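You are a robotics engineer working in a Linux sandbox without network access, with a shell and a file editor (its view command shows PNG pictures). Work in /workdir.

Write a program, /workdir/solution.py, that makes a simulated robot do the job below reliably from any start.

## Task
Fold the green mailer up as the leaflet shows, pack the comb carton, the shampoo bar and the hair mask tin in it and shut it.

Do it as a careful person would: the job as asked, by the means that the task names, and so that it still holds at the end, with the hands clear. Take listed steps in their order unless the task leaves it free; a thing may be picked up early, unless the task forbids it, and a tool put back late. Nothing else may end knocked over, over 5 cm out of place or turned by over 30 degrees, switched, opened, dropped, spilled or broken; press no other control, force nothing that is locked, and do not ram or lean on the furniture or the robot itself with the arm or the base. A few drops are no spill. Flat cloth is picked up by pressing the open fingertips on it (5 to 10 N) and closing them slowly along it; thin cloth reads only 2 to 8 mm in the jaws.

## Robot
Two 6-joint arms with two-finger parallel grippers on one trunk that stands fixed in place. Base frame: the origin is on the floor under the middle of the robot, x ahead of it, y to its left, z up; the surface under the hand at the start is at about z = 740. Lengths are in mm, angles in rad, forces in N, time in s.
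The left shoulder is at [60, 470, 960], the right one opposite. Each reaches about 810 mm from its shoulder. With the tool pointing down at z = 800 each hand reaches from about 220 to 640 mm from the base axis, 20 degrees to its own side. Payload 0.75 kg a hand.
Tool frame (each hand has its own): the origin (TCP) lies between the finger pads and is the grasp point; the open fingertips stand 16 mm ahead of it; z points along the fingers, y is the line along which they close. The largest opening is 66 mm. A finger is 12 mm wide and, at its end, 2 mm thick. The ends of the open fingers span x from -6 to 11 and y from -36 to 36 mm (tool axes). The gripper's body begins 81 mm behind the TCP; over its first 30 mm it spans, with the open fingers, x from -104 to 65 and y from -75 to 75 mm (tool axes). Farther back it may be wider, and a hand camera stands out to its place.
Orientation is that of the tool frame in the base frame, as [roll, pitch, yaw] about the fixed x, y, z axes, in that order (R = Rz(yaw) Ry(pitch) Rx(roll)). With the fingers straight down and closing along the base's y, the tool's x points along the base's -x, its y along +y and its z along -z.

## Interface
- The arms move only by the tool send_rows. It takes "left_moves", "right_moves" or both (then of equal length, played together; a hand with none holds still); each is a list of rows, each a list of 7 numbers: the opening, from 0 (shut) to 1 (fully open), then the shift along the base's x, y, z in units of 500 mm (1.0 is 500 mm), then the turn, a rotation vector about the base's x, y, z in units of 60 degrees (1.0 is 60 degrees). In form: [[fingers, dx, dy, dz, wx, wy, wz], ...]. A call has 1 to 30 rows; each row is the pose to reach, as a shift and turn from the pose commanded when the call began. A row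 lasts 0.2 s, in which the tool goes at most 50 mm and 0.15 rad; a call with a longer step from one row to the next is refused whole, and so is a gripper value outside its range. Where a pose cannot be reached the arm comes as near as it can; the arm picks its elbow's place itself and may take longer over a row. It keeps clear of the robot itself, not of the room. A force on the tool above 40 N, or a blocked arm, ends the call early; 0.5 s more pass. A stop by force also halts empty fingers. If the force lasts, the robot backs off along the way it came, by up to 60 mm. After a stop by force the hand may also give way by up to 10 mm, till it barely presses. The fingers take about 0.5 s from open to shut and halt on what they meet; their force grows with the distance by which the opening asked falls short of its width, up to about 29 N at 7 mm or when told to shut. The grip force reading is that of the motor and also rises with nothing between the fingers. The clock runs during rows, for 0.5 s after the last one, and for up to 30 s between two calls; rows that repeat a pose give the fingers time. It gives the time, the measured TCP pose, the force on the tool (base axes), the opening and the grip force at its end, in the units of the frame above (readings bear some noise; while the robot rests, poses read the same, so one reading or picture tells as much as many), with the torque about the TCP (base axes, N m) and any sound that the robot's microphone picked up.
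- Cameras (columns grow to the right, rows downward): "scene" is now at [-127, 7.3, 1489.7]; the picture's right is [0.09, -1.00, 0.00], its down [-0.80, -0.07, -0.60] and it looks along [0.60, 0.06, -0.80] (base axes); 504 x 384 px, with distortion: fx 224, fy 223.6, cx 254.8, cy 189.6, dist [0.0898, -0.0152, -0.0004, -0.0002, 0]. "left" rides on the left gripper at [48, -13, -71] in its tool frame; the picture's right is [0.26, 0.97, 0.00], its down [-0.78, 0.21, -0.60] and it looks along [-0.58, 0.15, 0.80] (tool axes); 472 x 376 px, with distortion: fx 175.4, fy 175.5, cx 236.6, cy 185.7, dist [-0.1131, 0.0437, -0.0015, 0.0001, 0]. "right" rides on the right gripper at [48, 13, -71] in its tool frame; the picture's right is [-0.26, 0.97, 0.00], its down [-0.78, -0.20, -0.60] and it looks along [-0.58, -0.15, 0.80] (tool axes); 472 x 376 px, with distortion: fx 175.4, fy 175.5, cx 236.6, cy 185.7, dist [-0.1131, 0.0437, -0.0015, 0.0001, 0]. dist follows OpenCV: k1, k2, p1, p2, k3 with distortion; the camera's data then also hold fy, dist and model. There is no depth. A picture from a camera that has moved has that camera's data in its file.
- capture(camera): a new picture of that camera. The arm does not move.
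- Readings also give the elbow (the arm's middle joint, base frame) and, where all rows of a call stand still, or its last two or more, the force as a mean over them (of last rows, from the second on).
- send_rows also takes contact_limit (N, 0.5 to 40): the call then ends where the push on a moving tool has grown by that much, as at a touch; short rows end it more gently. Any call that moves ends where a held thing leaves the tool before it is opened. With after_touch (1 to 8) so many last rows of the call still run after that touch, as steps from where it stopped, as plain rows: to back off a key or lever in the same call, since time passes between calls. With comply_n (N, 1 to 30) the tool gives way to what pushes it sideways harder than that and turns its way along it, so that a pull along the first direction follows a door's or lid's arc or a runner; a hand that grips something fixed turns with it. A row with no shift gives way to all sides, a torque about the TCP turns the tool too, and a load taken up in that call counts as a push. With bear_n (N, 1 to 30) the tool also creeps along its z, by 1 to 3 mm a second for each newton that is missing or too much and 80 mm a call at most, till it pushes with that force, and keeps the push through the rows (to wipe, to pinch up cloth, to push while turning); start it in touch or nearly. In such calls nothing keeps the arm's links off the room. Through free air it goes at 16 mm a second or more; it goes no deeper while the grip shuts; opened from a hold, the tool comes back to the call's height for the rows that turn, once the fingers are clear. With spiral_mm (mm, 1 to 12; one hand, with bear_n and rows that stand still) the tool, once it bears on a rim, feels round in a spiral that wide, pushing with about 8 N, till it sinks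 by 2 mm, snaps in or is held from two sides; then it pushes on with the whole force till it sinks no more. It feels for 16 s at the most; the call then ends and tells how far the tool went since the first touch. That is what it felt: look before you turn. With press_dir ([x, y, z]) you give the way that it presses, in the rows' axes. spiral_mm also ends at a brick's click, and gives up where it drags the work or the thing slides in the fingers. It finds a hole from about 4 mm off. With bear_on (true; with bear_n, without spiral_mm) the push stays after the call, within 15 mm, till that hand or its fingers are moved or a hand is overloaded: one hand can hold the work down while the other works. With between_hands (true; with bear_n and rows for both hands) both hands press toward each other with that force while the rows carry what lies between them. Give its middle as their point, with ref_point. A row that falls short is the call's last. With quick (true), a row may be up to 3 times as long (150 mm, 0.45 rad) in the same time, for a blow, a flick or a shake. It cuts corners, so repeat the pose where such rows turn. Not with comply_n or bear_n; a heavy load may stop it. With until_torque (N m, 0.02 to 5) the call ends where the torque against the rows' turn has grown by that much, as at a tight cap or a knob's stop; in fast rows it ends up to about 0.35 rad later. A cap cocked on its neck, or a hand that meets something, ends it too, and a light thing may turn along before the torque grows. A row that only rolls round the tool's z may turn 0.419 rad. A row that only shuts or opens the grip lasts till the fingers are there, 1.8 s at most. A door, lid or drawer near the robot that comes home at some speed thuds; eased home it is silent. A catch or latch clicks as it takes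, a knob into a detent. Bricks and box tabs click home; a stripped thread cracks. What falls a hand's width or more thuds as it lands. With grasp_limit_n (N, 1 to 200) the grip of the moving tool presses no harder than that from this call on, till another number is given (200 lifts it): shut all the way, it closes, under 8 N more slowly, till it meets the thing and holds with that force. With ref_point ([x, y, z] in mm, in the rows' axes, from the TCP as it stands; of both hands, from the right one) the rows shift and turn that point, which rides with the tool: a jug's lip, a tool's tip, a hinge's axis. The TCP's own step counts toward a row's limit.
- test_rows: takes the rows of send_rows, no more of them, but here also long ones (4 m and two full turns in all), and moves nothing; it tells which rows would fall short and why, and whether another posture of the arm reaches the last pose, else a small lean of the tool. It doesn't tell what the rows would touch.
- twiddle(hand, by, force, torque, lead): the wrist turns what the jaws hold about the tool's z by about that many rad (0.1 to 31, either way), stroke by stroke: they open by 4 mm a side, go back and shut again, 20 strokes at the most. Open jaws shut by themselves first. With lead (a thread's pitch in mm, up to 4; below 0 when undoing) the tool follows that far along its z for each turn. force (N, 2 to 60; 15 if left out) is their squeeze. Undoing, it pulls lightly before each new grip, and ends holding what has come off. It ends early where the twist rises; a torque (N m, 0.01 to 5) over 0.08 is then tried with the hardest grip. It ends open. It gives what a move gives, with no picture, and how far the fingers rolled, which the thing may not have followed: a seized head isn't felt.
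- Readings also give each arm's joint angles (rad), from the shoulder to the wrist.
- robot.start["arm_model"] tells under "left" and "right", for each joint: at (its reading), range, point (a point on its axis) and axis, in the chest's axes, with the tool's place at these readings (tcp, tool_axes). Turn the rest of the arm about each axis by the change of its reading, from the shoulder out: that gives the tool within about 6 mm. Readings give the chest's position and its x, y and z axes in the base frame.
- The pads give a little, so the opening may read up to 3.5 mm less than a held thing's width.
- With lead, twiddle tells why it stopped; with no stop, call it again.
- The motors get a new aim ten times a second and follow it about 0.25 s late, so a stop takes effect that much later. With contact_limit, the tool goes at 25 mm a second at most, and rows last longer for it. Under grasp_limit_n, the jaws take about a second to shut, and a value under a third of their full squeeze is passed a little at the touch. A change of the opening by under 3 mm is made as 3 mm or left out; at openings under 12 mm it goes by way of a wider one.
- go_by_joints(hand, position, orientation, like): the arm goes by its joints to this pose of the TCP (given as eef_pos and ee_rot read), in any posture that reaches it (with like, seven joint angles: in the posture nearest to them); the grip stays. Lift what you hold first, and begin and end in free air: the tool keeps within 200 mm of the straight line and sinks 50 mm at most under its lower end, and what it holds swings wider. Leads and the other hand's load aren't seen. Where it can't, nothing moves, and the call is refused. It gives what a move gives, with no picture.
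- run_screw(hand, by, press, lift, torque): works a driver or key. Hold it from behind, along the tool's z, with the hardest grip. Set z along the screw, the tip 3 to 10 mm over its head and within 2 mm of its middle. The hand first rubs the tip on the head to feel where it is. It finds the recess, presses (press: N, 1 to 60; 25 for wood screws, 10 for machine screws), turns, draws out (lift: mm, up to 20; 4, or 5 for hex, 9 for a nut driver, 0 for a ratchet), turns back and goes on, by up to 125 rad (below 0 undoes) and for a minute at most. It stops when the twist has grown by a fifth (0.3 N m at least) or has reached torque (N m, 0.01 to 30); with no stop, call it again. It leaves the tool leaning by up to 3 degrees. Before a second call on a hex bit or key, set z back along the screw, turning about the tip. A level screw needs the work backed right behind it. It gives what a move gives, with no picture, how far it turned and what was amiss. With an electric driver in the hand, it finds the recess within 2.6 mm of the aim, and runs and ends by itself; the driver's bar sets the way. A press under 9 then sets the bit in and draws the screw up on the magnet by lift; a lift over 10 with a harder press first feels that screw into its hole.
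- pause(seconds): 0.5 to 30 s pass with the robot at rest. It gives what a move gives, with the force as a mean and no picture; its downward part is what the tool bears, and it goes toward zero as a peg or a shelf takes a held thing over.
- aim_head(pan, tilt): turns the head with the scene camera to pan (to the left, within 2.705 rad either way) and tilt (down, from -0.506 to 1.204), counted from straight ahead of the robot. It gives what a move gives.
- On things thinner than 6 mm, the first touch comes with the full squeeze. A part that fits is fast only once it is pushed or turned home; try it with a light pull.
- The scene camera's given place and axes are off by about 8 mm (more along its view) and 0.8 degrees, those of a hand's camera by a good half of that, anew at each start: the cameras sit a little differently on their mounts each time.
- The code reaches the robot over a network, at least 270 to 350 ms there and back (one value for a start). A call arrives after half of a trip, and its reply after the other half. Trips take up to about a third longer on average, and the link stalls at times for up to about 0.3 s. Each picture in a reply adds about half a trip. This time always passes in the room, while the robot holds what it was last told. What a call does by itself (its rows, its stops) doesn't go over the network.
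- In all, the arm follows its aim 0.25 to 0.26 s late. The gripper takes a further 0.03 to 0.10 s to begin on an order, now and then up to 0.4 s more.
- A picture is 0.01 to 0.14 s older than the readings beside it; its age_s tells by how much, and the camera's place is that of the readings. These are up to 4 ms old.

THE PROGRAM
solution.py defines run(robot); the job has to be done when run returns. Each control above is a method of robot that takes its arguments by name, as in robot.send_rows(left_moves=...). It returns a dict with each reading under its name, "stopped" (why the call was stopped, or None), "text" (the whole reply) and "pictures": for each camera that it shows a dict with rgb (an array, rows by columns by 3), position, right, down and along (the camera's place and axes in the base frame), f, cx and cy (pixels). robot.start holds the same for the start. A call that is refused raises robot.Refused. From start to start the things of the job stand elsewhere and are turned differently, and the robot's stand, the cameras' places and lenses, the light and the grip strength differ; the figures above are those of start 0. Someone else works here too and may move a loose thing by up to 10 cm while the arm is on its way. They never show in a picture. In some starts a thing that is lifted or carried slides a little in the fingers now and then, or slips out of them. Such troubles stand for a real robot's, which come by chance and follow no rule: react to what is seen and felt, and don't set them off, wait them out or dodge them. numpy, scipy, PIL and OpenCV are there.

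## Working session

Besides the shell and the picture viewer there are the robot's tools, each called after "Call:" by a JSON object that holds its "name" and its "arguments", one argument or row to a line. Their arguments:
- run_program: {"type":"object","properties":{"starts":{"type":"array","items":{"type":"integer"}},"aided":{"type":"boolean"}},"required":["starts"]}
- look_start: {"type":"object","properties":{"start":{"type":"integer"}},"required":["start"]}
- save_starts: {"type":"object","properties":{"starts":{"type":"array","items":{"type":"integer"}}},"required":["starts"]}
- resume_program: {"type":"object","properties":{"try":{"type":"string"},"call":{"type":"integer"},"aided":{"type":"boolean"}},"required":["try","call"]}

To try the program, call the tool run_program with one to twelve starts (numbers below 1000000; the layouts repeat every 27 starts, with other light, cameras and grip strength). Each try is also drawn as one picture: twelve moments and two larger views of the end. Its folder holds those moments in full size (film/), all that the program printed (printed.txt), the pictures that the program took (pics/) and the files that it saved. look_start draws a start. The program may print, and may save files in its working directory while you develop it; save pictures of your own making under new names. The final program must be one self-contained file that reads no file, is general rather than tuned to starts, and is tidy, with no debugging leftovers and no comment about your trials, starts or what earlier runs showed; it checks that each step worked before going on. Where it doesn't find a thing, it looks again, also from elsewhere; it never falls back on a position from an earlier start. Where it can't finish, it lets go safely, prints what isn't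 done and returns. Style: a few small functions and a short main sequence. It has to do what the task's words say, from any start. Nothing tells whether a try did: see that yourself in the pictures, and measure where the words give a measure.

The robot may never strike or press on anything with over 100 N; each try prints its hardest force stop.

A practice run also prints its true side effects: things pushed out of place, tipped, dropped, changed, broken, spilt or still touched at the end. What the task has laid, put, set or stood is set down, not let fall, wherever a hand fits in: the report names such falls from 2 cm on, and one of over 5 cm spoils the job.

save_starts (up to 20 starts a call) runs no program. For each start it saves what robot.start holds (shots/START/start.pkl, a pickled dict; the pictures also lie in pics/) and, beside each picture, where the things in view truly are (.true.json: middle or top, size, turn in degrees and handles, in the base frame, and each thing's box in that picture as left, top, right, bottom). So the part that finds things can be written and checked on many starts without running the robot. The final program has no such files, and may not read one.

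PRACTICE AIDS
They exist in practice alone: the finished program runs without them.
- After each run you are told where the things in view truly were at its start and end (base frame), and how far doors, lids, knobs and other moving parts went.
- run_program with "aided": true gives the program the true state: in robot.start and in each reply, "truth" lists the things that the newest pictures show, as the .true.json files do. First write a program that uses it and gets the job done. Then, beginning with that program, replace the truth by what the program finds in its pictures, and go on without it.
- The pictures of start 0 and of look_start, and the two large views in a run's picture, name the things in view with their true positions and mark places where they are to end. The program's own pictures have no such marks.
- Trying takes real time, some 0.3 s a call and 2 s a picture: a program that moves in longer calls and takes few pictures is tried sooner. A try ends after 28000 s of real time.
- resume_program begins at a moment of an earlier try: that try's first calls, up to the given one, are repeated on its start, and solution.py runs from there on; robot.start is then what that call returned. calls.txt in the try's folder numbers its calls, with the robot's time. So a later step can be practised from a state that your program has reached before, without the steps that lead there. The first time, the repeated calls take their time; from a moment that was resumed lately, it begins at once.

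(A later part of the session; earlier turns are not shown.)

```bash
cd /workdir && wc -l src/*.py && cat src/a_*.py src/b_*.py
```

```text
  162 src/a_geom.py
  210 src/b_arm.py
   39 src/c_model.py
  124 src/c_see.py
  121 src/c_track.py
   55 src/c_wares.py
  124 src/d_cal.py
  114 src/e_job.py
  133 src/f_walls.py
  185 src/g_sides.py
  244 src/h_pack.py
  126 src/i_lid.py
   36 src/j_main.py
 1673 total
"""Folds the green mailer, packs the three goods in it and shuts it. Lengths are in mm, angles in degrees."""
import re
from contextlib import suppress

import cv2
import numpy as np
from scipy.ndimage import map_coordinates
from scipy.spatial.transform import Rotation

# ---------------------------------------------------------------- geometry

X, Y, Z = np.eye(3)
LEFT, RIGHT = HANDS = ("left", "right")
SIDE = {LEFT: 1, RIGHT: -1}
TABLE, FAR_EDGE = 740.0, 645.0
DOWN = np.diag([-1.0, 1.0, -1.0])


class Failed(Exception):
    """A step did not work and cannot be made good."""


class Stopped(Failed):
    """The robot ended a move early."""


def require(condition, trouble):
    if not condition:
        raise Failed(trouble)


def unit(v):
    v = np.asarray(v, float)
    return v / np.linalg.norm(v)


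def turn(vector):
    return cv2.Rodrigues(np.asarray(vector, float))[0]


def rot(axis, degrees):
    return turn(unit(axis) * np.radians(degrees))


def turn_vector(R):
    return Rotation.from_matrix(R).as_rotvec()


def frame(z, x):
    z = unit(z)
    x = unit(np.asarray(x, float) - np.dot(x, z) * z)
    return np.column_stack([x, np.cross(z, x), z])


def pose(p=(0, 0, 0), R=np.eye(3)):
    T = np.eye(4)
    T[:3, :3], T[:3, 3] = R, p
    return T


def small(v):
    """The pose of a shift (mm) and a turn vector (degrees)."""
    return pose(v[:3], turn(np.radians(v[3:])))


def flat(x, y, yaw):
    return pose([x, y, TABLE], rot(Z, yaw))


def inv(T):
    return pose(-T[:3, :3].T @ T[:3, 3], T[:3, :3].T)


def apply(T, points):
    return np.asarray(points, float) @ T[:3, :3].T + T[:3, 3]


def diff(A, B):
    """Shift (mm) and turn (degrees) from A to B, in their common axes."""
    return np.r_[B[:3, 3] - A[:3, 3], np.degrees(turn_vector(B[:3, :3] @ A[:3, :3].T))]


def local(A, B):
    return diff(np.eye(4), inv(A) @ B)


def slid(T, x, y, yaw):
    return T @ small([x, y, 0, 0, 0, yaw])


def raised(T, height):
    return pose([0, 0, height]) @ T


def apart(A, B):
    """How far two poses are apart, in mm; a degree counts as one."""
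    return np.linalg.norm(diff(A, B))


def mix(a, b, u):
    return a + (b - a) * u


def between(A, B, u):
    d = diff(A, B) * u
    return pose(A[:3, 3] + d[:3], turn(np.radians(d[3:])) @ A[:3, :3])


def sin(degrees):
    return np.sin(np.radians(degrees))


def cos(degrees):
    return np.cos(np.radians(degrees))


def descend(residuals, x, rounds):
    """Gauss-Newton; after the first rounds, residuals far over 3 count less."""
    for i in range(rounds):
        r = residuals(x)
        J = np.column_stack([(residuals(x + e) - r) / 1e-3 for e in np.eye(len(x)) * 1e-3])
        w = 1 / np.hypot(1, r / 3) if i > 1 else np.ones(len(r))
        x = x - np.linalg.solve(J.T @ (J * w[:, None]), J.T @ (w * r))
    return x


# -------------------------------------------------------------- kinematics

LIMITS = np.array([[-3.054, 3.054], [-1.815, 1.222], [0.035, 3.107],
                   [-3.054, 3.054], [-1.833, 2.199], [-3.054, 3.054]])
LINKS = np.array([[0, 0, 0], [59.6, 0, 300], [0, 0, 200], [0, 0, 100], [0, 0, 104.7], [0, 0, 95]])


def shoulder(hand):
    return np.array([60.0, 470.0 * SIDE[hand], 960.0])


def forward(hand, q):
    roll, p, R = -SIDE[hand] * Z, shoulder(hand), np.eye(3)
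    for axis, angle, link in zip((roll, Y, Y, roll, Y, roll), q, LINKS):
        R = R @ turn(axis * angle)
        p = p + R @ link
    return pose(p, R)


def inverse(hand, T):
    """Joint angles for a tool pose; beyond its reach the arm is stretched out."""
    w = T[:3, 3] - 199.7 * T[:3, 2] - shoulder(hand)
    a, b, bend = np.hypot(59.6, 300), 300.0, np.arctan2(59.6, 300)
    d = min(np.linalg.norm(w), a + b - 1e-6)
    pan = np.arctan2(w[1], w[0])
    lift = np.arctan2(np.hypot(*w[:2]), w[2]) - np.arccos((a * a + d * d - b * b) / (2 * a * d)) - bend
    elbow = np.pi - np.arccos((a * a + b * b - d * d) / (2 * a * b)) + bend
    M = (turn(Z * pan) @ turn(Y * (lift + elbow))).T @ T[:3, :3]
    s = -SIDE[hand]
    return np.array([s * pan, lift, elbow, s * np.arctan2(M[1, 2], M[0, 2]),
                     np.arccos(np.clip(M[2, 2], -1, 1)), s * np.arctan2(M[2, 1], -M[2, 0])])


def margin(q):
    """How far (rad) a posture is from the joints' ends, a straight elbow and a straight wrist."""
    return min((q - LIMITS[:, 0]).min(), (LIMITS[:, 1] - q).min(), q[2] - 0.3, q[4] - 0.1)


# ------------------------------------------------------------------ motion

CAMERA = {h: pose([48, -13 * s, -71], frame([-0.576, 0.153 * s, 0.803], [0.256 * s, 0.967, 0]))
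          for h, s in SIDE.items()}
ERROR_SPREAD = np.array([1, 1, 1, 4, 2, 3] + [6] * 3 + [0.5] * 3 + [3] * 3 + [0.3] * 3, float)
OPEN = 66.0
STIFFNESS = np.degrees([4500, 4500, 4500, 2000, 2000, 2000])
TIP = np.array([2.5, 0, 16])
WORK = pose([330, 0, TABLE])


def true_tool(hand, q, errors):
    """Where the tool truly is at read joint angles, given the joint and stand errors."""
    return WORK @ small(errors[6:12]) @ inv(WORK) @ forward(hand, q + np.radians(errors[:6]))


def true_camera(hand, q, errors):
    return true_tool(hand, q, errors) @ CAMERA[hand] @ small(errors[12:])


def sag_and_friction(q):
    """By how much (rad) each joint hangs behind its command, and how wide its dead band is."""
    elbow = 306 * np.sin(q[1] + 0.196)
    load = 0.0078 * elbow + 0.0123 * (elbow + 300 * np.sin(q[1] + q[2]))
    return (np.radians([0, 0.19 * load, 0.27, 0, 0, 0]),
            np.radians([0.15, 0.35 + 0.11 * load, 0.42, 0.15, 0.22, 0.22]))


class Arm:
    """One arm: its calibration, where it is meant to be, and what it was last told."""

    def __init__(self, name, reading):
        self.name = name
        self.errors = np.zeros(18)
        self.read(reading)
        self.aim = self.q.copy()
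        self.sent = forward(name, self.q)
        self.opening = OPEN
        self.push = np.zeros(3)

    def read(self, reading):
        axes = Rotation.from_euler("xyz", reading[self.name + "_ee_rot"]).as_matrix()
        self.q = inverse(self.name, pose(reading[self.name + "_eef_pos"], axes))
        self.gap = reading[self.name + "_finger_gap"]
        self.grip = reading[self.name + "_finger_force"]

    def joints(self, T):
        """The joint readings at which the tool truly stands at T."""
        stand = WORK @ small(self.errors[6:12]) @ inv(WORK)
        return inverse(self.name, inv(stand) @ T) - np.radians(self.errors[:6])

    @property
    def goal(self):
        return true_tool(self.name, self.aim, self.errors)

    def give(self, q, push):
        """By how much the joints have to be led for the fingertips to push with a force."""
        if not push.any():
            return np.zeros(6)
        tips = np.array([apply(forward(self.name, q + e), TIP) for e in np.eye(7, 6) * 1e-4])
        return (tips[:6] - tips[6]) / 1e-4 @ push / STIFFNESS

    def commands(self, start, rows):
        """Poses to command for queued rows: each joint is led by its sag, its friction and the push."""
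        at, lead, poses = start, np.zeros(6), []
        for q, _, push in rows:
            sag, friction = sag_and_friction(q)
            q = q + self.give(q, push)
            moving = abs(q - at) > 0.0012
            lead, at = np.where(moving, np.sign(q - at), lead), np.where(moving, q, at)
            poses.append(forward(self.name, q - sag + lead * friction))
        return poses


class Rig:
    """Both arms. Moves are queued as true tool poses and sent together."""

    def __init__(self, robot):
        self.robot = robot
        self.arms = {h: Arm(h, robot.start) for h in HANDS}
        self.queue, self.origin, self.reply = [], None, robot.start
        self.heard = ""
        self.gains = {camera: white_balance(picture) for camera, picture in robot.start["pictures"].items()}

    def __getitem__(self, hand):
        return self.arms[hand]

    def take(self, reply):
        self.reply = reply
        self.heard += "".join(line for line in reply["text"].splitlines() if line.startswith("heard"))
        for arm in self.arms.values():
            arm.read(reply)

    def place(self, hand, T):
        """Commands a pose outright; rows can only shift what was commanded before. False if it was stopped."""
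        try:
            self.take(self.robot.go_by_joints(
                hand=hand, position=T[:3, 3].tolist(), like=self.reply[hand + "_joint angles"],
                orientation=Rotation.from_matrix(T[:3, :3]).as_euler("xyz").tolist()))
        except self.robot.Refused:
            self[hand].sent = forward(hand, self[hand].q)
            return True
        self[hand].sent = T
        return not self.reply["stopped"]

    def command(self, poses):
        """Commands both hands anew, as is needed after any stop."""
        require(any(all(self.place(hand, poses[hand]) for hand in HANDS) for _ in range(4)), "an arm is blocked")

    def go(self, paths, speed=120, opening=None, push=None, rest=0):
        """Queues a move. A path is a pose, reached straight, or a function of 0..1 that gives poses."""
        if not self.queue:
            self.origin = {h: self[h].aim + self[h].give(self[h].aim, self[h].push) for h in HANDS}
        tracks, cost = {}, np.zeros(24)
        for hand, path in paths.items():
            if not callable(path):
                path = lambda u, A=self[hand].goal, B=path: between(A, B, u)
            poses = [self[hand].goal] + [path(u) for u in np.arange(1, 25) / 24]
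            track = np.array([self[hand].aim] + [self[hand].joints(T) for T in poses[1:]])
            if min(map(margin, track[1:])) < -0.08 or abs(np.diff(track, axis=0)).max() > 1:
                raise Failed(f"the {hand} hand cannot reach {poses[-1][:3, 3].round()}")
            steps = np.array([diff(A, B) for A, B in zip(poses, poses[1:])])
            cost = np.max([cost, np.linalg.norm(steps[:, :3], axis=1) / (0.2 * speed),
                           np.linalg.norm(steps[:, 3:], axis=1) / min(5.0, 0.08 * speed),
                           abs(np.diff(track, axis=0)).max(1) / 0.2], axis=0)
            tracks[hand] = track
        for hand, width in (opening or {}).items():
            self[hand].opening = width
        for hand, force in (push or {}).items():
            self[hand].push = np.array(force, float)
        time = np.r_[0, np.cumsum(cost + 1e-6)]
        for t in np.linspace(0, time[-1], int(time[-1]) + 2)[1:].tolist() + [time[-1]] * rest:
            for hand, track in tracks.items():
                self[hand].aim = np.array([np.interp(t, time, joint) for joint in track.T])
            self.queue.append({h: (self[h].aim, self[h].opening, self[h].push) for h in HANDS})

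    def run(self, **options):
        """Sends what is queued. After a bump the hands go on, gently at first; the third one ends it."""
        queue, self.queue = self.queue, []
        if not queue:
            return
        poses = {h: self[h].commands(self.origin[h], [row[h] for row in queue]) for h in HANDS}
        rows, bumps = [{h: (row[h][1], poses[h][i]) for h in HANDS} for i, row in enumerate(queue)], 0
        while rows:
            rows = self.divided(rows, 48)
            done, stop = self.send(rows[:30], options)
            rows, bumps = rows[done:], bumps + bool(stop)
            if "passed its limit" in stop and bumps < 3:
                rows = self.divided(rows[:1], 4) + rows[1:]
            elif stop:
                for arm in (self[h] for h in HANDS if f"{h} hand" in stop):
                    arm.aim, arm.push = arm.q.copy(), np.zeros(3)
                raise Stopped(stop.partition(";")[0])

    def divided(self, rows, step):
        """The rows, with more of them between those that lie over a step (mm) apart."""
        result = [{h: (0, self[h].sent) for h in HANDS}]
        for row in rows:
            last = result[-1]
            steps = np.array([diff(last[h][1], row[h][1]) for h in HANDS]).reshape(2, 2, 3)
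            parts = int((np.linalg.norm(steps, axis=2) / [step, step / 6]).max()) + 1
            result += [{h: (row[h][0], between(last[h][1], row[h][1], (k + 1) / parts)) for h in HANDS}
                       for k in range(parts)]
        return result[1:]

    def send(self, rows, options):
        """Sends rows. Tells how many of them were done, and what kept a hand from the others."""
        moves = {h + "_moves": [[row[h][0] / OPEN, *diff(self[h].sent, row[h][1]) / [500, 500, 500, 60, 60, 60]]
                                for row in rows] for h in HANDS}
        self.take(self.robot.send_rows(**moves, **options))
        stop, text = self.reply["stopped"] or "", self.reply["text"]
        number = re.search(r"row (\d+)", stop)
        done = max(1, int(number[1]) - 1) if number else len(rows)
        if "left the tool" in stop:
            self.command({h: rows[done - 1][h][1] for h in HANDS})
            return done, ""
        for hand in HANDS:
            self[hand].sent = rows[-1][hand][1]
        short = [float(mm) for mm in re.findall(r"short by ([\d.]+) mm", text)]
        if stop or short:
            self.command({h: forward(h, self[h].q - sag_and_friction(self[h].q)[0]) for h in HANDS})
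        if stop:
            return done - 1, stop
        return done, "a pose was out of reach;" + text if max(short, default=0) > 18 else ""

    def squeeze(self, hand, force):
        """Shuts one hand's jaws with no more than a force; that limit stays till another is given."""
        self.run()
        self[hand].opening = 0
        self.take(self.robot.send_rows(**{hand + "_moves": [[0] * 7] * 7}, grasp_limit_n=force))

    def forget(self):
        """Drops what is queued, and leads both hands on from where they are."""
        self.queue = []
        for arm in self.arms.values():
            arm.aim, arm.push = arm.q.copy(), np.zeros(3)
            arm.opening = 0 if arm.grip > 3 else np.clip(arm.gap, 0, OPEN)

    def settle(self, hand):
        """Lets a free hand come to rest, so that its next move is led from where it truly is."""
        self.go({}, rest=1)
        self.run()
        self[hand].aim = self[hand].q.copy()

    def look(self, camera):
        self.run()
        picture = self.robot.capture(camera=camera)["pictures"][camera]
        return {**picture, "rgb": picture["rgb"] * self.gains[camera]}
```

```bash
cd /workdir && cat src/i_*.py src/j_*.py
```

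```text
# ----------------------------------------------------------------- the lid

STATION_LID = flat(405, -15, -90)


def hold_wall(job, hand):
    grip = lambda out: job.box @ tip_at([-SIDE[hand] * 88.5, -30, 54], axes(26, 90, 90)) @ pose([0, 0, -out])
    job.hover(hand, lambda: grip(65), 36)
    job.rig.go({hand: grip(0)}, speed=60)
    job.pinch(hand, hand + " wall", WALL)
    job.press(hand, 10)


def crease_tuck(job):
    """Bends the tuck by its right edge, only so far that it will bear on the front wall and keep the lid shut."""
    rig = job.rig
    grip = lambda angle, out=0: job.box @ job.panel("tuck", {"tuck": angle}) @ tip_at(
        [51, 270, 1.5], axes(90, 210, 120)) @ pose([0, 0, -out])
    job.travel(RIGHT, grip(0, 60), 50)
    rig.go({RIGHT: grip(0)}, speed=60)
    job.pinch(RIGHT, "tuck")
    job.angles["tuck"] = 63
    rig.go({RIGHT: lambda u: grip(120 * u)}, rest=6)
    rig.go({RIGHT: lambda u: grip(mix(120, 65, u))})
    job.pinch(RIGHT, "tuck")
    rig.go({}, opening={RIGHT: 20}, rest=2)
    rig.go({RIGHT: grip(65, 70)})
    job.park(RIGHT)


def at_wing(job, hand, angle, out=0):
    """The tool, from the side, with its front fingertip on a wing and the other behind the lid; and its opening."""
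    s, wing = -SIDE[hand], hand + " wing"
    tip = apply(job.panel(wing, {wing: angle}), [s * 128, 184, -1.5])
    R, opening = axes(75, 90 + 90 * s, 90 + 90 * s), np.clip(64 - tip[1] + (175 - angle) / 6, 0, OPEN)
    return job.box @ tip_at(tip, R, finger(R, -Y, opening)) @ pose([0, 0, -out]), opening


def fold_wing(job, hand):
    """A finger sweeps the wing round; then the jaws squeeze it against the lid. Tells whether they had it."""
    job.travel(hand, *at_wing(job, hand, -25, 50))
    job.trace(hand, at_wing, [(-25, 50), (-25, 0)], 70, 1)
    job.trace(hand, at_wing, [(-25,), (175,)], 70, 20)
    job.rig.go({}, opening={hand: 0}, rest=11)
    job.rig.run()
    folded = 5.5 < job.rig[hand].gap < 14
    job.trace(hand, at_wing, [(175,), (95,)], 120, 8)
    job.angles[hand + " wing"] = 96 * folded
    job.trace(hand, at_wing, [(95, 0), (95, 60)], 120, 1)
    return folded


def over_lid(job, panel, y, angles, pitch, way, opening, up):
    """The tool with one fingertip on the outside of the lid or the tuck; and its opening."""
    tip = apply(job.panel(panel, angles), [14, y, -1.5]) + up * Z
    R = rot(X, pitch) @ axes(np.interp(angles["lid"], [0, 30], [34, 20]), 180, 0)
    return job.box @ tip_at(tip, R, finger(R, way, opening)), opening


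def astride_tuck(job, hand, lid, tuck, r, up):
    """One fingertip is on the tuck, r from its crease, and one on the lid."""
    pitch = np.interp(lid, [30, 45, 58, 66], [0, 17, 28, 33])
    opening = min(OPEN, (r * sin(tuck) + 3) / cos(lid - pitch))
    return over_lid(job, "tuck", 245 + r, {"lid": lid, "tuck": tuck}, pitch, -Y, opening, up)


def on_lid(job, hand, lid, pitch, opening, up):
    return over_lid(job, "lid", 207, {"lid": lid}, pitch, Y, opening, up)


def steer_tuck(job):
    """The left fingers, on edge, hold the box down; the right jaws steer the tuck in behind the front wall."""
    on_wall = lambda z: job.box @ tip_at([-85, -33, z], axes(65, 0, 0))
    job.hover(LEFT, lambda: on_wall(112), 0, {"tuck": 4, "lid": 4})
    job.rig.go({LEFT: on_wall(81)}, speed=40)
    job.press(LEFT, 11, 3)
    lid, tuck = np.clip(job.angles.get("lid", 0), 0, 44), job.angles["tuck"]
    keys = [(max(lid, key[0]), *key[1:]) for key in (
        (0, tuck, 46, 30), (0, tuck, 46, 0), (5, 95, 44, 0), (15, 124, 41, 0), (30, 130, 38, 2), (45, 132, 38, 6),
        (57, 132, 38, 6), (66, 126, 37, 2))]
    job.travel(RIGHT, *astride_tuck(job, RIGHT, *keys[0]))
    job.trace(RIGHT, astride_tuck, keys[:2], 50)
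    job.press(RIGHT, 5)
    job.trace(RIGHT, astride_tuck, keys[1:], 30)
    job.trace(RIGHT, on_lid, [(66, 33, 40, 0), (68, 10, OPEN, 0)], 40)
    job.press(LEFT, 0, 3)
    job.rig.go({LEFT: on_wall(96)}, speed=20, rest=2)
    job.back_off(LEFT, 70)


def press_lid(job):
    """Presses the lid home from where the right hand is. Tells whether it has stayed shut."""
    job.trace(RIGHT, on_lid, [(68, 10, OPEN, 0), (90, 10, OPEN, 0)], 30, 8)
    job.press(RIGHT, 12, 8)
    job.press(RIGHT, 0)
    job.trace(RIGHT, on_lid, [(90, 10, OPEN, 0), (90, 10, OPEN, 60)], 40, 1)
    job.park(RIGHT)
    job.angles.update({"lid": 91, "tuck": 89})
    beside = lambda: job.box @ tip_at([-230, -40, 122], axes(85, 0, 0))
    job.hover(LEFT, beside, OPEN, {"lid": 8}, {"lid": 50, "tuck": 60})
    return job.angles["lid"] > 87.5


def shut_lid(job):
    """Steers the tuck in unless it is in already, and presses the lid. Tells whether that has stayed shut."""
    if job.angles.get("lid", 0) < 65:
        steer_tuck(job)
    else:
        job.travel(RIGHT, *on_lid(job, RIGHT, 68, 10, OPEN, 20))
    return press_lid(job)


def shut(job):
    for hand, other in ((RIGHT, LEFT), (LEFT, RIGHT)):
        hold_wall(job, other)
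        if hand == RIGHT:
            crease_tuck(job)
        require(any(fold_wing(job, hand) for _ in range(2)), f"the {hand} wing could not be folded")
        job.back_off(other, 80, 30)
        job.park(other)
        job.park(hand)
    require(any(shut_lid(job) for _ in range(3)), "the lid does not stay shut")
    job.park(LEFT)
    job.rig.run()


# ----------------------------------------------------------- main sequence

STEPS = [("setting the goods aside", set_aside), ("raising the front and back walls", raise_walls),
         ("folding the left side", fold_left_side), ("folding the right side", fold_right_side),
         ("packing the goods", pack), ("shutting the lid", shut)]


def let_go(rig, hand):
    """Lowers a held good till it stands, opens the jaws, and takes the hand out of the way."""
    arm = rig[hand]
    if arm.opening == 0 and arm.gap > 30:
        with suppress(Stopped):
            rig.go({hand: raised(arm.goal, TABLE + 22 - arm.goal[2, 3])}, speed=40)
            rig.run(contact_limit=8)
    rig.go({}, opening={hand: min(OPEN, arm.gap + 12)}, rest=4)
    rig.go({hand: arm.goal @ pose([0, 0, -90])})
    rig.go({hand: by_joints(arm, parked(hand))})
    rig.run()


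def run(robot):
    rig, steps = Rig(robot), list(STEPS)
    try:
        job = Job(rig)
        while steps:
            steps[0][1](job)
            steps.pop(0)
        print("The mailer is folded, packed and shut.")
    except (Failed, robot.Refused) as trouble:
        print(f"Stopped: {trouble}. Not done: {', '.join(name for name, _ in steps)}.")
        for hand in HANDS:
            rig.forget()
            with suppress(Failed, robot.Refused):
                let_go(rig, hand)
```

```bash
cd /workdir && cat src/c_model.py src/c_track.py src/e_job.py
```

```text
# ------------------------------------------------------------ mailer model
# The mailer's own frame: origin under the middle of its floor, x to its right, y to its lid.

def mirrored(half):
    return half + [(-x, y) for x, y in half[::-1]]


def panel_table():
    """name: (parent, point of the crease, direction in which the panel lies from it, outline)."""
    table = {
        "floor": (None, (0, 0), (0, 1), mirrored([(93, -59), (93, 59)])),
        "front": ("floor", (0, -59), (0, -1), mirrored([(10, -130), (90, -130), (90, -59)])),
        "back": ("floor", (0, 59), (0, 1), mirrored([(90, 59), (90, 130)])),
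        "lid": ("back", (0, 130), (0, 1), mirrored([(82, 130), (82, 245)])),
        "tuck": ("lid", (0, 245), (0, 1), mirrored([(76, 245), (76, 290), (73.6, 299), (67, 305.6), (58, 308)]))}
    ear = [(90, 62.5), (143, 62.5), (143, 111), (118, 126.5), (90, 128)]
    for side, s in (("right", 1), ("left", -1)):
        for name, parent, outline in (
                ("front ear", "front", [(x, -y) for x, y in ear[::-1]]), ("back ear", "back", ear),
                ("outer", "floor", [(93, -60.5), (164, -60.5), (164, 60.5), (93, 60.5)]),
                ("top", side + " outer", [(164, -57), (171, -57), (171, 57), (164, 57)]),
                ("inner", side + " top", [(171, -55), (241, -55), (241, 55), (171, 55)]),
                ("wing", "lid", [(82, 133), (96, 136), (108, 142), (125, 157), (143, 180), (143, 215), (82, 237)])):
            table[f"{side} {name}"] = (parent, (s * outline[0][0], 0), (s, 0), [(s * x, y) for x, y in outline[::s]])
    return table


PANELS = panel_table()


def panel_poses(angles):
    """For each panel, the move from its place in the flat blank to its place at these crease angles."""
    poses = {None: np.eye(4)}
    for name, (parent, point, way, _) in PANELS.items():
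        crease = pose([*point, 1.5])
        poses[name] = poses[parent] @ crease @ pose(R=rot([way[1], -way[0], 0], angles.get(name, 0))) @ inv(crease)
    return poses


# ------------------------------------------- the partly folded mailer's pose

def rays_of(picture, pixels):
    """Unit rays, in the camera's axes, through pixels."""
    if not len(pixels):
        return np.zeros((0, 3))
    K = np.array([[picture["f"], 0, picture["cx"]], [0, picture.get("fy", picture["f"]), picture["cy"]], [0, 0, 1]])
    flat_rays = cv2.undistortPointsIter(np.array(pixels, float).reshape(-1, 1, 2), K, np.array(picture["dist"], float),
                                        None, None, (cv2.TERM_CRITERIA_COUNT, 20, 0))[:, 0]
    rays = np.c_[flat_rays, np.ones(len(flat_rays))]
    return rays / np.linalg.norm(rays, axis=1, keepdims=True)


def green_border(picture, most=500):
    """The pixels at which the mailer's green meets the table's wood, and the way out of the green there."""
    green = greenness(picture)
    mask = np.uint8(green > 0.03)
    rows, columns = np.nonzero(mask - cv2.erode(mask, cv2.getStructuringElement(cv2.MORPH_CROSS, (3, 3))))
    slope = np.stack(np.gradient(cv2.GaussianBlur(green, (0, 0), 1.3))[::-1], -1)[rows, columns]
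    out = -slope / (np.linalg.norm(slope, axis=1, keepdims=True) + 1e-9)
    pixels = np.c_[columns, rows]
    line = lambda steps: pixels[:, None] + np.array(steps)[:, None] * out[:, None]
    g = sample(green, line([-2, 3, 5, 7]), np.nan)
    d = sample(picture["rgb"] @ np.array([-1.0, 1, 0]), line(np.arange(-2, 3.1, 0.5)))
    inside = np.clip((d - d[:, -1:]) / np.maximum(d[:, :1] - d[:, -1:], 1), 0, 1).sum(1) * 0.5 - 2.25
    good = np.flatnonzero((g[:, 0] > 0.1) & (g[:, 1:].max(1) < -0.05))
    good = good[::len(good) // most + 1]
    return pixels[good] + inside[good, None] * out[good], out[good]


SLOTS = [[(x - 2.4, y - 13), (x + 2.4, y - 13), (x + 2.4, y + 13), (x - 2.4, y + 13)]
         for x in (-85.9, 85.9) for y in (-31.5, 31.5)]
CORNERS = np.array([[[*outline[min(i, len(outline) - 1)], 0, 1] for i in range(10)]
                    for outline in SLOTS + [panel[3] for panel in PANELS.values()]], float)


def beyond(poses, eye, rays):
    """By what angle each ray from eye passes outside each panel; below 0 it meets the panel."""
    poses = poses[[0] * len(SLOTS) + list(range(len(poses)))]
    facing = np.sign(np.einsum("pi,pi->p", eye - poses[:, :3, 3], poses[:, :3, 2]) - CARD / 2)
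    corners = CORNERS + np.where(facing > 0, CARD, 0)[:, None, None] * np.array([0, 0, 1, 0])
    corners = np.einsum("pij,pkj->pki", poses[:, :3], corners) - eye
    normals = np.cross(corners, np.roll(corners, -1, 1)) * facing[:, None, None]
    size = np.linalg.norm(normals, axis=2, keepdims=True)
    slots, panels = np.split((normals / (size + 1e-9) @ rays.T - (size < 1e-6)).max(1), [len(SLOTS)])
    panels[0] = np.maximum(panels[0], -slots.min(0))
    return panels


class View:
    """A picture with the true pose of its camera."""

    def __init__(self, picture, camera):
        self.camera = camera
        border, out = green_border(picture)
        self.rays = rays_of(picture, border)
        self.out = rays_of(picture, border + out) - self.rays
        self.pixel = np.linalg.norm(self.out, axis=1)

    def misses(self, poses, shift=np.zeros(6), step=0.0):
        """By how many pixels the border, moved out by step, lies outside the panels."""
        camera = self.camera @ small(shift)
        rays = self.rays + np.reshape(step, (-1, 1)) * self.out
        return beyond(poses, camera[:3, 3], rays @ camera[:3, :3].T).min(0) / self.pixel


def placed(box, angles):
    poses = panel_poses(angles)
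    return box @ np.array([poses[name] for name in PANELS])


def fit_mailer(views, box, angles, doubts):
    """The pose and the crease angles that fit the views, and the share of the border that fits."""
    names = list(doubts)
    scale = np.array([10, 10, 4] + [doubts[name] for name in names])
    n, wobble = len(scale), np.array([0.7] * 3 + [0.2] * 3)

    def state(x):
        dx, dy, yaw, *folds = x[:n] * scale
        return (slid(box, dx, dy, yaw),
                {**angles, **{name: angles.get(name, 0) + fold for name, fold in zip(names, folds)}})

    x = np.zeros(n + 6 * len(views))
    for width in (16, 16, 12, 8, 8, 5, 3, 2, 1.5, 1.5):
        models = [placed(*state(x + e)) for e in np.eye(n + 1, len(x), -1) * 0.01]
        H, slope, fitting = np.eye(len(x)), x.copy(), []
        for i, view in enumerate(views):
            own = slice(n + 6 * i, n + 6 * i + 6)
            r = view.misses(models[0], x[own] * wobble)
            J = np.zeros((len(r), len(x)))
            J[:, :n] = np.transpose([view.misses(model, x[own] * wobble) - r for model in models[1:]]) / 0.01
            J[:, own] = np.transpose([view.misses(models[0], (x[own] + e) * wobble) - r for e in np.eye(6) * 0.1]) / 0.1
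            open_beyond = view.misses(models[0], x[own] * wobble, 4 - np.minimum(r, 0)) > np.maximum(r, 0) + 1
            w = open_beyond / (1 + (r / width) ** 2) ** 2 / (2 + width) ** 2 * (abs(J).max(1, initial=0) < 150)
            H += J.T @ (J * w[:, None])
            slope += J.T @ (w * r)
            fitting += list(open_beyond & (abs(r) < 2))
        x -= np.linalg.solve(H, slope)
    return *state(x), np.mean(fitting or 0)


def inner_points(angles):
    """Points spread over all panels, in the mailer's frame."""
    cells, poses = grid(np.arange(-234, 240, 18.0), np.arange(-127, 308, 18.0), [0]), panel_poses(angles)
    inside = lambda outline: [cv2.pointPolygonTest(np.float32(outline), (x, y), False) > 0 for x, y, _ in cells]
    return np.vstack([apply(poses[name], cells[inside(panel[3])]) for name, panel in PANELS.items()])


def search_mailer(picture, camera, angles, guess, span, turning):
    """The pose within span (mm) and turning (degrees) of a guess at which the mailer covers most green; or None."""
    green, points = greenness(picture), inner_points(angles)
    signed = cv2.GaussianBlur(np.float32(green > 0.08) - np.float32(green < -0.06), (0, 0), 2)
    best = guess
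    for step, reach, turns in ((20, span, turning), (6, 24, 10), (2, 6, 3)):
        shifts = np.arange(-reach, reach + 1, step)
        tried = [slid(best, *move) for move in grid(shifts, shifts, np.arange(-turns, turns + 0.1, step / 2.5))]
        scores = sample(signed, project(picture, camera, np.array([apply(T, points) for T in tried]))).mean(1)
        best = tried[scores.argmax()]
    return best if scores.max() > 0.4 else None


# ------------------------------------------------------- the state of work

def axes(lean, toward, camera):
    """Tool axes: the fingers point down, by lean degrees towards one compass direction; the camera is on another."""
    return rot(Z, toward) @ rot(Y, -lean) @ DOWN @ rot(Z, toward + 180 - camera)


def tip_at(point, R, tip=TIP):
    """The tool's pose with axes R and a fingertip at a point."""
    return pose(np.array(point, float) - R @ tip, R)


def finger(R, way, opening):
    """In the tool's frame, the tip of the finger that lies farther along a direction."""
    return TIP + np.sign(R[:, 1] @ way) * opening / 2 * Y


def through(points, u):
    """The point at 0..1 of a line through evenly timed points."""
    return np.array([np.interp(u, np.linspace(0, 1, len(points)), column) for column in np.transpose(points)])


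class Job:
    """Where the mailer and the goods are, how far each crease is bent, and the moves that all steps share."""

    def __init__(self, rig):
        self.rig, self.angles, self.goods, self.bare = rig, {}, {}, []
        self.box, self.head_error = calibrate(rig)

    def panel(self, name, angles):
        """A panel's pose in the mailer's frame, with some creases at other angles than they have."""
        return panel_poses({**self.angles, **angles})[name]

    def shot(self, camera):
        """A new picture, and the true pose of its camera."""
        picture = self.rig.look(camera)
        if camera == "scene":
            return picture, self.head_error @ camera_pose(picture)
        return picture, true_camera(camera, joints_of(camera, picture), self.rig[camera].errors)

    def locate(self, doubts={}, undone={}):
        """Corrects the mailer's pose and the doubtful angles; takes the undone angles if they fit clearly better."""
        views = [View(*self.shot(hand)) for hand in HANDS]

        def fit_from(guess):
            yield fit_mailer(views, guess, self.angles, doubts)
            if undone:
                *fit, share = fit_mailer(views, guess, self.angles | undone, doubts | dict.fromkeys(undone, 10))
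                yield *fit, share - 0.08
        fits = list(fit_from(self.box))
        for camera in ("scene", *HANDS):
            if max(fit[2] for fit in fits) < 0.45:
                guess = search_mailer(*self.shot(camera), self.angles, self.box, 120, 32)
                fits += [] if guess is None else fit_from(guess)
        self.box, self.angles, share = max(fits, key=lambda fit: fit[2])
        require(share > 0.25, "the mailer is not to be seen in the shape that it should have")

    def travel(self, hand, T, opening):
        self.rig.go({hand: by_joints(self.rig[hand], T)}, speed=200, opening={hand: opening})
        self.rig.settle(hand)

    def hover(self, hand, place, opening, doubts={}, undone={}):
        """Goes to a pose that place() gives from the mailer's, and follows the mailer if it has moved."""
        for _ in range(3):
            aim = place()
            self.travel(hand, aim, opening)
            self.locate(doubts, undone)
            if apart(aim, place()) < 8:
                return

    def park(self, hand):
        self.rig.go({hand: by_joints(self.rig[hand], parked(hand))}, speed=200)

    def watch(self, hand):
        """Puts a free hand where its camera sees the mailer's side."""
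        s = -SIDE[hand]
        self.travel(hand, self.box @ tip_at([s * 190, -20, 130], axes(20, 90 + s * 50, 90 - s * 40)), 0)

    def press(self, hand, force, rest=1):
        self.rig.go({}, push={hand: [0, 0, -force]}, rest=rest)

    def back_off(self, hand, distance, opening=None):
        self.press(hand, 0, 0)
        if opening is not None:
            self.rig.go({}, opening={hand: opening}, rest=4)
        self.rig.go({hand: self.rig[hand].goal @ pose([0, 0, -distance])}, rest=2)

    def pinch(self, hand, what, thickness=CARD):
        """Shuts the jaws and makes sure that card of that thickness is between them."""
        self.rig.go({}, opening={hand: 0}, rest=4)
        self.rig.run()
        require(-2.2 < self.rig[hand].gap - thickness < 3, f"the {what} is not in the jaws")

    def trace(self, hand, shape, keys, speed, steps=4):
        """Goes through the poses and openings that shape gives along a line of keys."""
        for u in np.linspace(0, 1, steps * (len(keys) - 1) + 1)[1:]:
            T, opening = shape(self, hand, *through(keys, u))
            self.rig.go({hand: T}, speed=speed, opening={hand: opening})

    def carry(self, hand, goal, limit=np.inf, lift=4):
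        """Slides the held mailer over the table, with its rim short of a limit ahead."""
        grip, start = inv(self.box) @ self.rig[hand].goal, self.box

        def way(u):
            box = between(start, goal, u)
            return pose([min(0, limit - apply(box, RIM)[:, 0].max()), 0, lift * min(1, 8 * u, 8 - 8 * u)]) @ box @ grip
        self.rig.go({hand: way}, speed=70, push={hand: [0, 0, 0]})
        self.box = way(1) @ inv(grip)

    def tilt(self, hand, point, axis, degrees, grip):
        """Tips the held mailer about a line of its own frame."""
        self.rig.go({hand: self.box @ pose(point, rot(axis, degrees)) @ pose(-np.array(point, float)) @ grip}, speed=50)
```

```bash
cd /workdir && cat build.sh go.sh e40.py sub.py; echo ------; cat dev.py; echo ------; cat an.py; echo -----; cat tips.py
```

```text
#!/bin/bash
cat src/*.py dev.py "$@" > solution.py
cat src/*.py dev.py > lib.py
#!/bin/bash
# go.sh exp RUN CALL
./build.sh $1.py && python3 res.py $2 $3
def main(rig,j=None):
    j=j or newjob(rig)
    for name,step in STEPS[globals().get('FROM',0):]: step(j)
    if not DRY: j.note('end','scene',LEFT,RIGHT)
def run(robot): dev(robot,main)
def sub(f,a,b):
    s=open(f).read(); assert s.count(a)==1,(f,a,s.count(a)); open(f,'w').write(s.replace(a,b))
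------


# ---- development helpers
np.set_printoptions(precision=1,suppress=True,linewidth=200)
import pickle, base64, zlib, traceback, sys
class Spy:
    """Counts calls, logs replies and truth."""
    def __init__(s,robot,n=0):
        s.r=robot; s.start=robot.start; s.Refused=robot.Refused; s.n=n; s.log=[]; s.truth={}; s.note(robot.start); s.t=robot.start.get('t',0)
    def note(s,o):
        for t in o.get('truth') or []: s.truth[t['name'].replace('green mailer ','')]=dict(t,n=s.n)
    def __getattr__(s,name):
        f=getattr(s.r,name)
        def call(**k):
            o=f(**k); s.n+=1; s.note(o); s.t=o.get('t',s.t)
            s.log.append((s.n,name,k,o))
            if name in('send_rows','go_by_joints'):
                extra=[l for l in o['text'].split('\n') if not l.startswith(('t:','left_','right_','chest','head','left joints allow','right joints allow'))]
                if extra: print('   [%d]'%s.n,extra)
            return o
        return call
SHORT={'front wall':'F','back wall':'B','left front ear':'lfe','right front ear':'rfe','left back ear':'lbe','right back ear':'rbe','left outer wall':'LO','left wall top':'LT','left inner wall':'LI','right outer wall':'RO','right wall top':'RT','right inner wall':'RI','lid':'lid','left lid wing':'lw','right lid wing':'rw','tuck flap':'tuck'}
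OUT=[]
def say(*a):
    OUT.append(' '.join(str(x) for x in a)); print(*a)
def tell(rig,label='',cams=(),B=None,flush=True):
    if flush: rig.run()
    r=rig.robot; n0=r.n-(0 if flush else 1)
    for c in cams: rig.look(c)
    T=r.truth; m=T.get('green mailer')
    s='[%d %.0fs] %s '%(r.n,r.t,label)
    if m: s+='box%s %d t%d%s | '%([int(v) for v in m['centre']],m['yaw'],m['tilt'],'' if m['n']>=n0 else '?')
    s+=' '.join('%s%d'%(v,T[k]['now']) for k,v in SHORT.items() if k in T and T[k]['n']>=n0 and abs(T[k]['now'])>=1)
    for sd,a in (('left','L'),('right','R')):
        v=[T.get(sd+k) for k in (' outer wall',' wall top',' inner wall')]
        if all(v) and min(t['n'] for t in v)>=n0 and sum(t['now'] for t in v)>250:
            o,t,i=np.cumsum([t['now'] for t in v]); s+=' %stab%.1f/%.1f'%(a,93+71*cos(o)+7*cos(t)+70*cos(i),1.5+71*sin(o)+7*sin(t)+70*sin(i))
    if B is not None and m:
        for g in GOODS:
            t=T.get(g)
            if t and t['n']>n0 and np.hypot(*np.subtract(t['centre'],m['centre'])[:2])<110: s+=' %s%s t%d'%(g[:4],apply(inv(flat(*m['centre'][:2],m['yaw'])),t['centre']).astype(int),t['tilt'])
    for h in HANDS:
        a=rig[h]
        if a.tool[2,3]<950: s+=' | %s %s e%s F%s g%.0f'%(h[0],np.round(apply(inv(B) if B is not None else np.eye(4),apply(a.tool,TIPDEV))).astype(int),np.round((inv(B)[:3,:3] if B is not None else np.eye(3))@diff(a.goal,a.tool)[:3]).astype(int),np.round(a.force).astype(int),a.gap)
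    say(s)
TIPDEV=np.array([2.5,0,16.])
STATES={}
def keep(rig,**k):
    r=rig.robot; rig.robot=None; rep=rig.reply; rig.reply=None
    STATES[r.n]=pickle.dumps(dict(rig=rig,**k)); rig.robot=r; rig.reply=rep; say('KEPT at call',r.n)
class _U(pickle.Unpickler):
    def find_class(s,m,n): return globals()[n] if n in ('Rig','Arm','Survey','Mailer','Job') else super().find_class(m,n)
def dev(robot,fn):
    import io
    sys.modules.setdefault(__name__,type(sys)(__name__)).__dict__.update({k:v for k,v in globals().items() if isinstance(v,type)})
    st=globals().get('RESUME')
    spy=Spy(robot,st[0] if st else 0)
    try:
        if st:
            k=_U(io.BytesIO(zlib.decompress(base64.b64decode(st[1])))).load(); k['rig'].robot=spy; k['rig'].reply=robot.start; fn(**k)
        else: fn(Rig(spy))
    except Exception: say('EXC',str(sys.exc_info()[1])[:90],[(f.name,f.lineno) for f in traceback.extract_tb(sys.exc_info()[2])[2:]])
    pickle.dump(STATES,open('states.pkl','wb')); pickle.dump([(n,m,k,{a:b for a,b in o.items() if a!='pictures'}) for n,m,k,o in spy.log],open('log.pkl','wb')); open('out.txt','w').write('\n'.join(OUT)+'\n')
    print('\n'*3000)

DRY=False
def _note(self,label,*cams):
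    tell(self.rig,label,cams,self.box)
LONG={'front':'front wall','back':'back wall','tuck':'tuck flap','lid':'lid'}
for _s in ('left','right'): LONG.update({_s+' front ear':_s+' front ear',_s+' back ear':_s+' back ear',_s+' outer':_s+' outer wall',_s+' top':_s+' wall top',_s+' inner':_s+' inner wall',_s+' wing':_s+' lid wing'})
_real_locate=Job.locate
_fit=fit_mailer; FITS=[]
def fit_mailer(*a):
    r=_fit(*a); FITS.append(r); return r
def _locate(self,doubts={},undone={}):
    if DRY: return True
    B0=self.box; n0=self.rig.robot.n; del FITS[:]
    try: _real_locate(self,doubts,undone)
    finally:
        T=self.rig.robot.truth; m=T.get('green mailer')
        s='   [%d] moved %s fit%.2f'%(self.rig.robot.n,local(B0,self.box)[[0,1,5]],max([f[2] for f in FITS] or [0]))
        if m and m['n']>n0 and hasattr(self,'gauge'): s+=' err%s'%local(self.gauge@flat(m['centre'][0],m['centre'][1],m['yaw']),self.box)[[0,1,5]]
        for n in {**doubts,**undone}: t=T.get(LONG[n]); s+=' %s %.0f(%s)'%(SHORT[LONG[n]],self.angles.get(n,0),'%.0f'%t['now'] if t and t['n']>n0 else '?')
        if undone and len(FITS)>1: s+=' ALT %+.2f '%(FITS[1][2]-FITS[0][2])+' '.join('%s%.0f'%(SHORT[LONG[n]],FITS[1][1][n]) for n in undone)
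        say(s); tell(self.rig,sys._getframe(1).f_code.co_name.replace('hover',sys._getframe(2).f_code.co_name),(),self.box,False)
Arm.tool=property(lambda s:true_tool(s.name,s.q,s.errors))
_read=Arm.read
def _rd(s,r): _read(s,r); s.force=np.array(r[s.name+'_wrist_force'])
Arm.read=_rd
def newjob(rig):
    j=Job(rig)
    rig.look('scene'); m=rig.robot.truth['green mailer']; j.gauge=j.box@inv(flat(m['centre'][0],m['centre'][1],m['yaw'])); say('gauge',local(flat(m['centre'][0],m['centre'][1],m['yaw']),j.box)[[0,1,5]],'t',rig.robot.t)
    return j
_find_good=find_good; CUR=[None]
def find_good(name,*a):
    G=_find_good(name,*a); self=CUR[0]
    if DRY or self is None: return G
    t=self.rig.robot.truth.get(name); s='   [%d] %s '%(self.rig.robot.n,name)
    if G is None: s+='NOT SEEN'
    else:
        if name in self.goods: s+='moved %s'%diff(self.goods[name],G)[:2]
        if t and t['n']>=self.rig.robot.n and hasattr(self,'gauge'): e=diff(self.gauge@flat(*t['centre'][:2],t['yaw']),G); s+=' err%s %.0f'%(e[:2],0 if name==TIN else (e[5]+90)%180-90)
    say(s); return G
Job.note=_note; Job.locate=_locate
def _wrap(name):
    f=globals()[name]
    def g(job,*a,**k):
        CUR[0]=job
        if not DRY: say('>>',name,*[x for x in a if isinstance(x,str)]); keep(job.rig,j=job)
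        else: tell(job.rig,'before '+name)
        r=f(job,*a,**k)
        if r is not None and not r: say('FALSE',name)
        return r
    globals()[name]=g
for _n in 'set_aside raise_walls peel_handle take_handle under_front_wall raise_front_wall raise_back_wall fold_left_side fold_right_side fold_back_ear fold_front_ear curl_side dip_inner_wall lock_side press_side pack pack_good shut crease_tuck fold_wing shut_lid steer_tuck press_lid'.split(): _wrap(_n)
STEPS=[(n,globals()[f.__name__]) for n,f in STEPS]
_go0=Rig.go; MG={}
def _go1(self,paths,*a,**k):
    n0=len(self.queue); _go0(self,paths,*a,**k)
    for h in paths:
        q=min((row[h][0] for row in self.queue[n0:]),key=margin)
        if margin(q)<0.1 and not DRY:
            f=sys._getframe(1)
            while f.f_code.co_name in('travel','hover','trace','park','back_off','watch','carry','tilt'): f=f.f_back
            say('MARGIN',f.f_code.co_name,h[0],'%.2f'%margin(q),np.degrees(q).astype(int))
Rig.go=_go1
------
# an.py [RUN] : one compact story per start
import sys,glob,re
run=sys.argv[1] if len(sys.argv)>1 else sorted(glob.glob('runs/*'))[-1][5:8]
def val(l,k):
    m=re.search(r'(?<![A-Za-z])'+k+r'(-?\d+)',l.split('|')[1] if '|' in l else ''); return m[1] if m else '_'
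KEYS={'peel_handle':'rbe','raise_front_wall':'F','fold_left_side':'B F','fold_back_ear':'lbe rbe','dip_inner_wall':'B LT RT','lock_side':'LT RT','put_in':'','steered':'lid tuck','steer_tuck':'lid tuck lw rw','press_side':'LT RT','end':'lid tuck F B LT RT lw rw'}
for d in sorted(glob.glob(f'runs/{run}_*')):
    try: L=open(d+'/out.txt').read().splitlines()
    except Exception: print(d,'no log'); continue
    o=[]; kept=[]; step=''
    for l in L:
        m=re.match(r'\[(\d+) (\d+)s\] (.*?) box',l)
        if m:
            lab=m[3]; k=KEYS.get(lab)
            if k: o.append(''.join(w[0] for w in lab.split('_'))+':'+'/'.join(val(l,x) for x in k.split()))
            if lab=='end': o.append(m[2]+'s')
            g=re.findall(r'(?:comb|sham|hair)\[.*?\] t\d+',l)
            if g and lab=='steer_tuck' and not any('comb[' in x or 'hair[' in x for x in o): o.append(re.sub(r'\[ +','[',re.sub(' +',' ',' '.join(g))))
        m=re.search(r'\[(\d+)\] moved (\[.*?\]).*fit([\d.]+)(?: err(\[.*?\]))?',l)
        if m:
            f=lambda s:max(abs(float(x)) for x in s[1:-1].split())
            if float(m[3])<0.5 or f(m[2])>12 or (m[4] and f(m[4])>5): o.append('{%s mv%.0f fit%s err%s}'%(m[1],f(m[2]),m[3],'%.0f'%f(m[4]) if m[4] else '?'))
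        if 'ALT' in l and float(re.search(r'ALT (\S+)',l)[1])>0: o.append('A'+re.search(r'ALT (\S+)',l)[1].replace('0.','.'))
        if 'NOT SEEN' in l or l.startswith(('EXC','FALSE')): o.append('\n  '+l.strip()[:260]+'\n  ')
        if l.startswith('MARGIN') and not l.split()[1] in 'grasp pick shift set_down peel_handle'.split(): o.append('M:'+'/'.join(l.split()[1:4]))
        if l.startswith('>>'): step=l[3:]
        if l.startswith('KEPT'): kept.append(step+'@'+l.split()[-1])
    P=[l.strip() for l in open(d+'/printed.txt') if re.match(r'   \[\d+\] \[',l)]
    extra=[l[:150] for l in P if 'left the tool' not in l and 'heard: click' not in l]
    bad=any(l.startswith(('EXC','FALSE')) for l in L)
    print(d[5:],' '.join(o),'clicks',[l[1:l.index(']')] for l in P for _ in range(l.count('click'))],kept[-4:] if bad else '',*extra[:4])
-----
# tips.py RUNDIR hand a b : the fingertip in the mailer's frame (as believed at call a)
import sys,glob,io
exec(open('lib.py').read())
d=sorted(glob.glob('runs/'+sys.argv[1]+'*'))[0]; h=sys.argv[2]; a,b=int(sys.argv[3]),int(sys.argv[4])
S=pickle.load(open(d+'/states.pkl','rb')); k=_U(io.BytesIO(S[max(n for n in S if n<=a)])).load(); j=k['j']; arm=k['rig'][h]
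B=None
for n,name,kw,o in pickle.load(open(d+'/log.pkl','rb')):
    for t in o.get('truth') or []:
        if t['name']=='green mailer' and n<=a+int(sys.argv[5] if len(sys.argv)>5 else 0): B=j.gauge@flat(*t['centre'][:2],t['yaw'])
    if a<=n<=b and name in('send_rows','go_by_joints'):
        arm.read(o); print(n,name[:4],len(kw.get(h+'_moves',[])),apply(inv(B),apply(arm.tool,TIPDEV)),'F',inv(B)[:3,:3]@arm.force,'g%.0f'%arm.gap)
```

```bash
cd /workdir && ls runs/107_start301 runs/107_start301/film && ls runs/107_start301/pics | tail -30 && tail -50 runs/107_start301/calls.txt | cut -c1-200
```

```text
runs/107_start301:
calls.txt
film
film.png
pics
printed.txt
solution.py

runs/107_start301/film:
00_0s.png
01_33s.png
02_81s.png
03_99s.png
04_158s.png
05_215s.png
06_350s.png
07_501s.png
08_626s.png
09_741s.png
10_920s.png
11_1062s.png
344_right.json
344_right.png
355_left.json
355_left.png
356_right.json
356_right.png
366_left.json
366_left.png
367_right.json
367_right.png
369_left.json
369_left.png
370_right.json
370_right.png
376_left.json
376_left.png
377_right.json
377_right.png
379_left.json
379_left.png
380_right.json
380_right.png
387_left.json
387_left.png
388_right.json
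388_right.png
390_left.json
390_left.png
391_right.json
391_right.png
290 884.0 s send_rows
291 884.3 s capture
292 884.9 s capture
293 888.4 s send_rows
294 895.2 s send_rows
295 896.4 s send_rows
296 903.6 s send_rows
297 905.7 s send_rows
298 912.8 s send_rows
299 919.7 s send_rows
300 926.5 s send_rows
301 931.4 s send_rows
302 931.8 s capture
303 932.3 s capture
304 938.7 s send_rows
305 945.9 s send_rows
306 948.3 s send_rows
307 949.4 s go_by_joints
308 950.6 s go_by_joints
309 957.5 s send_rows
310 964.4 s send_rows
311 970.1 s send_rows
312 970.4 s capture
313 971.0 s capture
314 973.6 s send_rows
315 974.0 s capture
316 974.5 s capture
317 980.4 s send_rows
318 987.8 s send_rows
319 994.7 s send_rows
320 1001.5 s send_rows
321 1006.6 s send_rows
322 1007.0 s capture
323 1007.5 s capture
324 1010.1 s send_rows
325 1010.7 s capture
326 1011.2 s capture
327 1017.7 s send_rows
328 1025.2 s send_rows
329 1032.1 s send_rows
330 1039.0 s send_rows
331 1044.2 s send_rows
332 1044.6 s capture
333 1045.2 s capture
334 1047.0 s send_rows
335 1047.5 s capture
336 1048.1 s capture
337 1055.6 s send_rows
338 1058.2 s send_rows
339 1061.7 s send_rows
```

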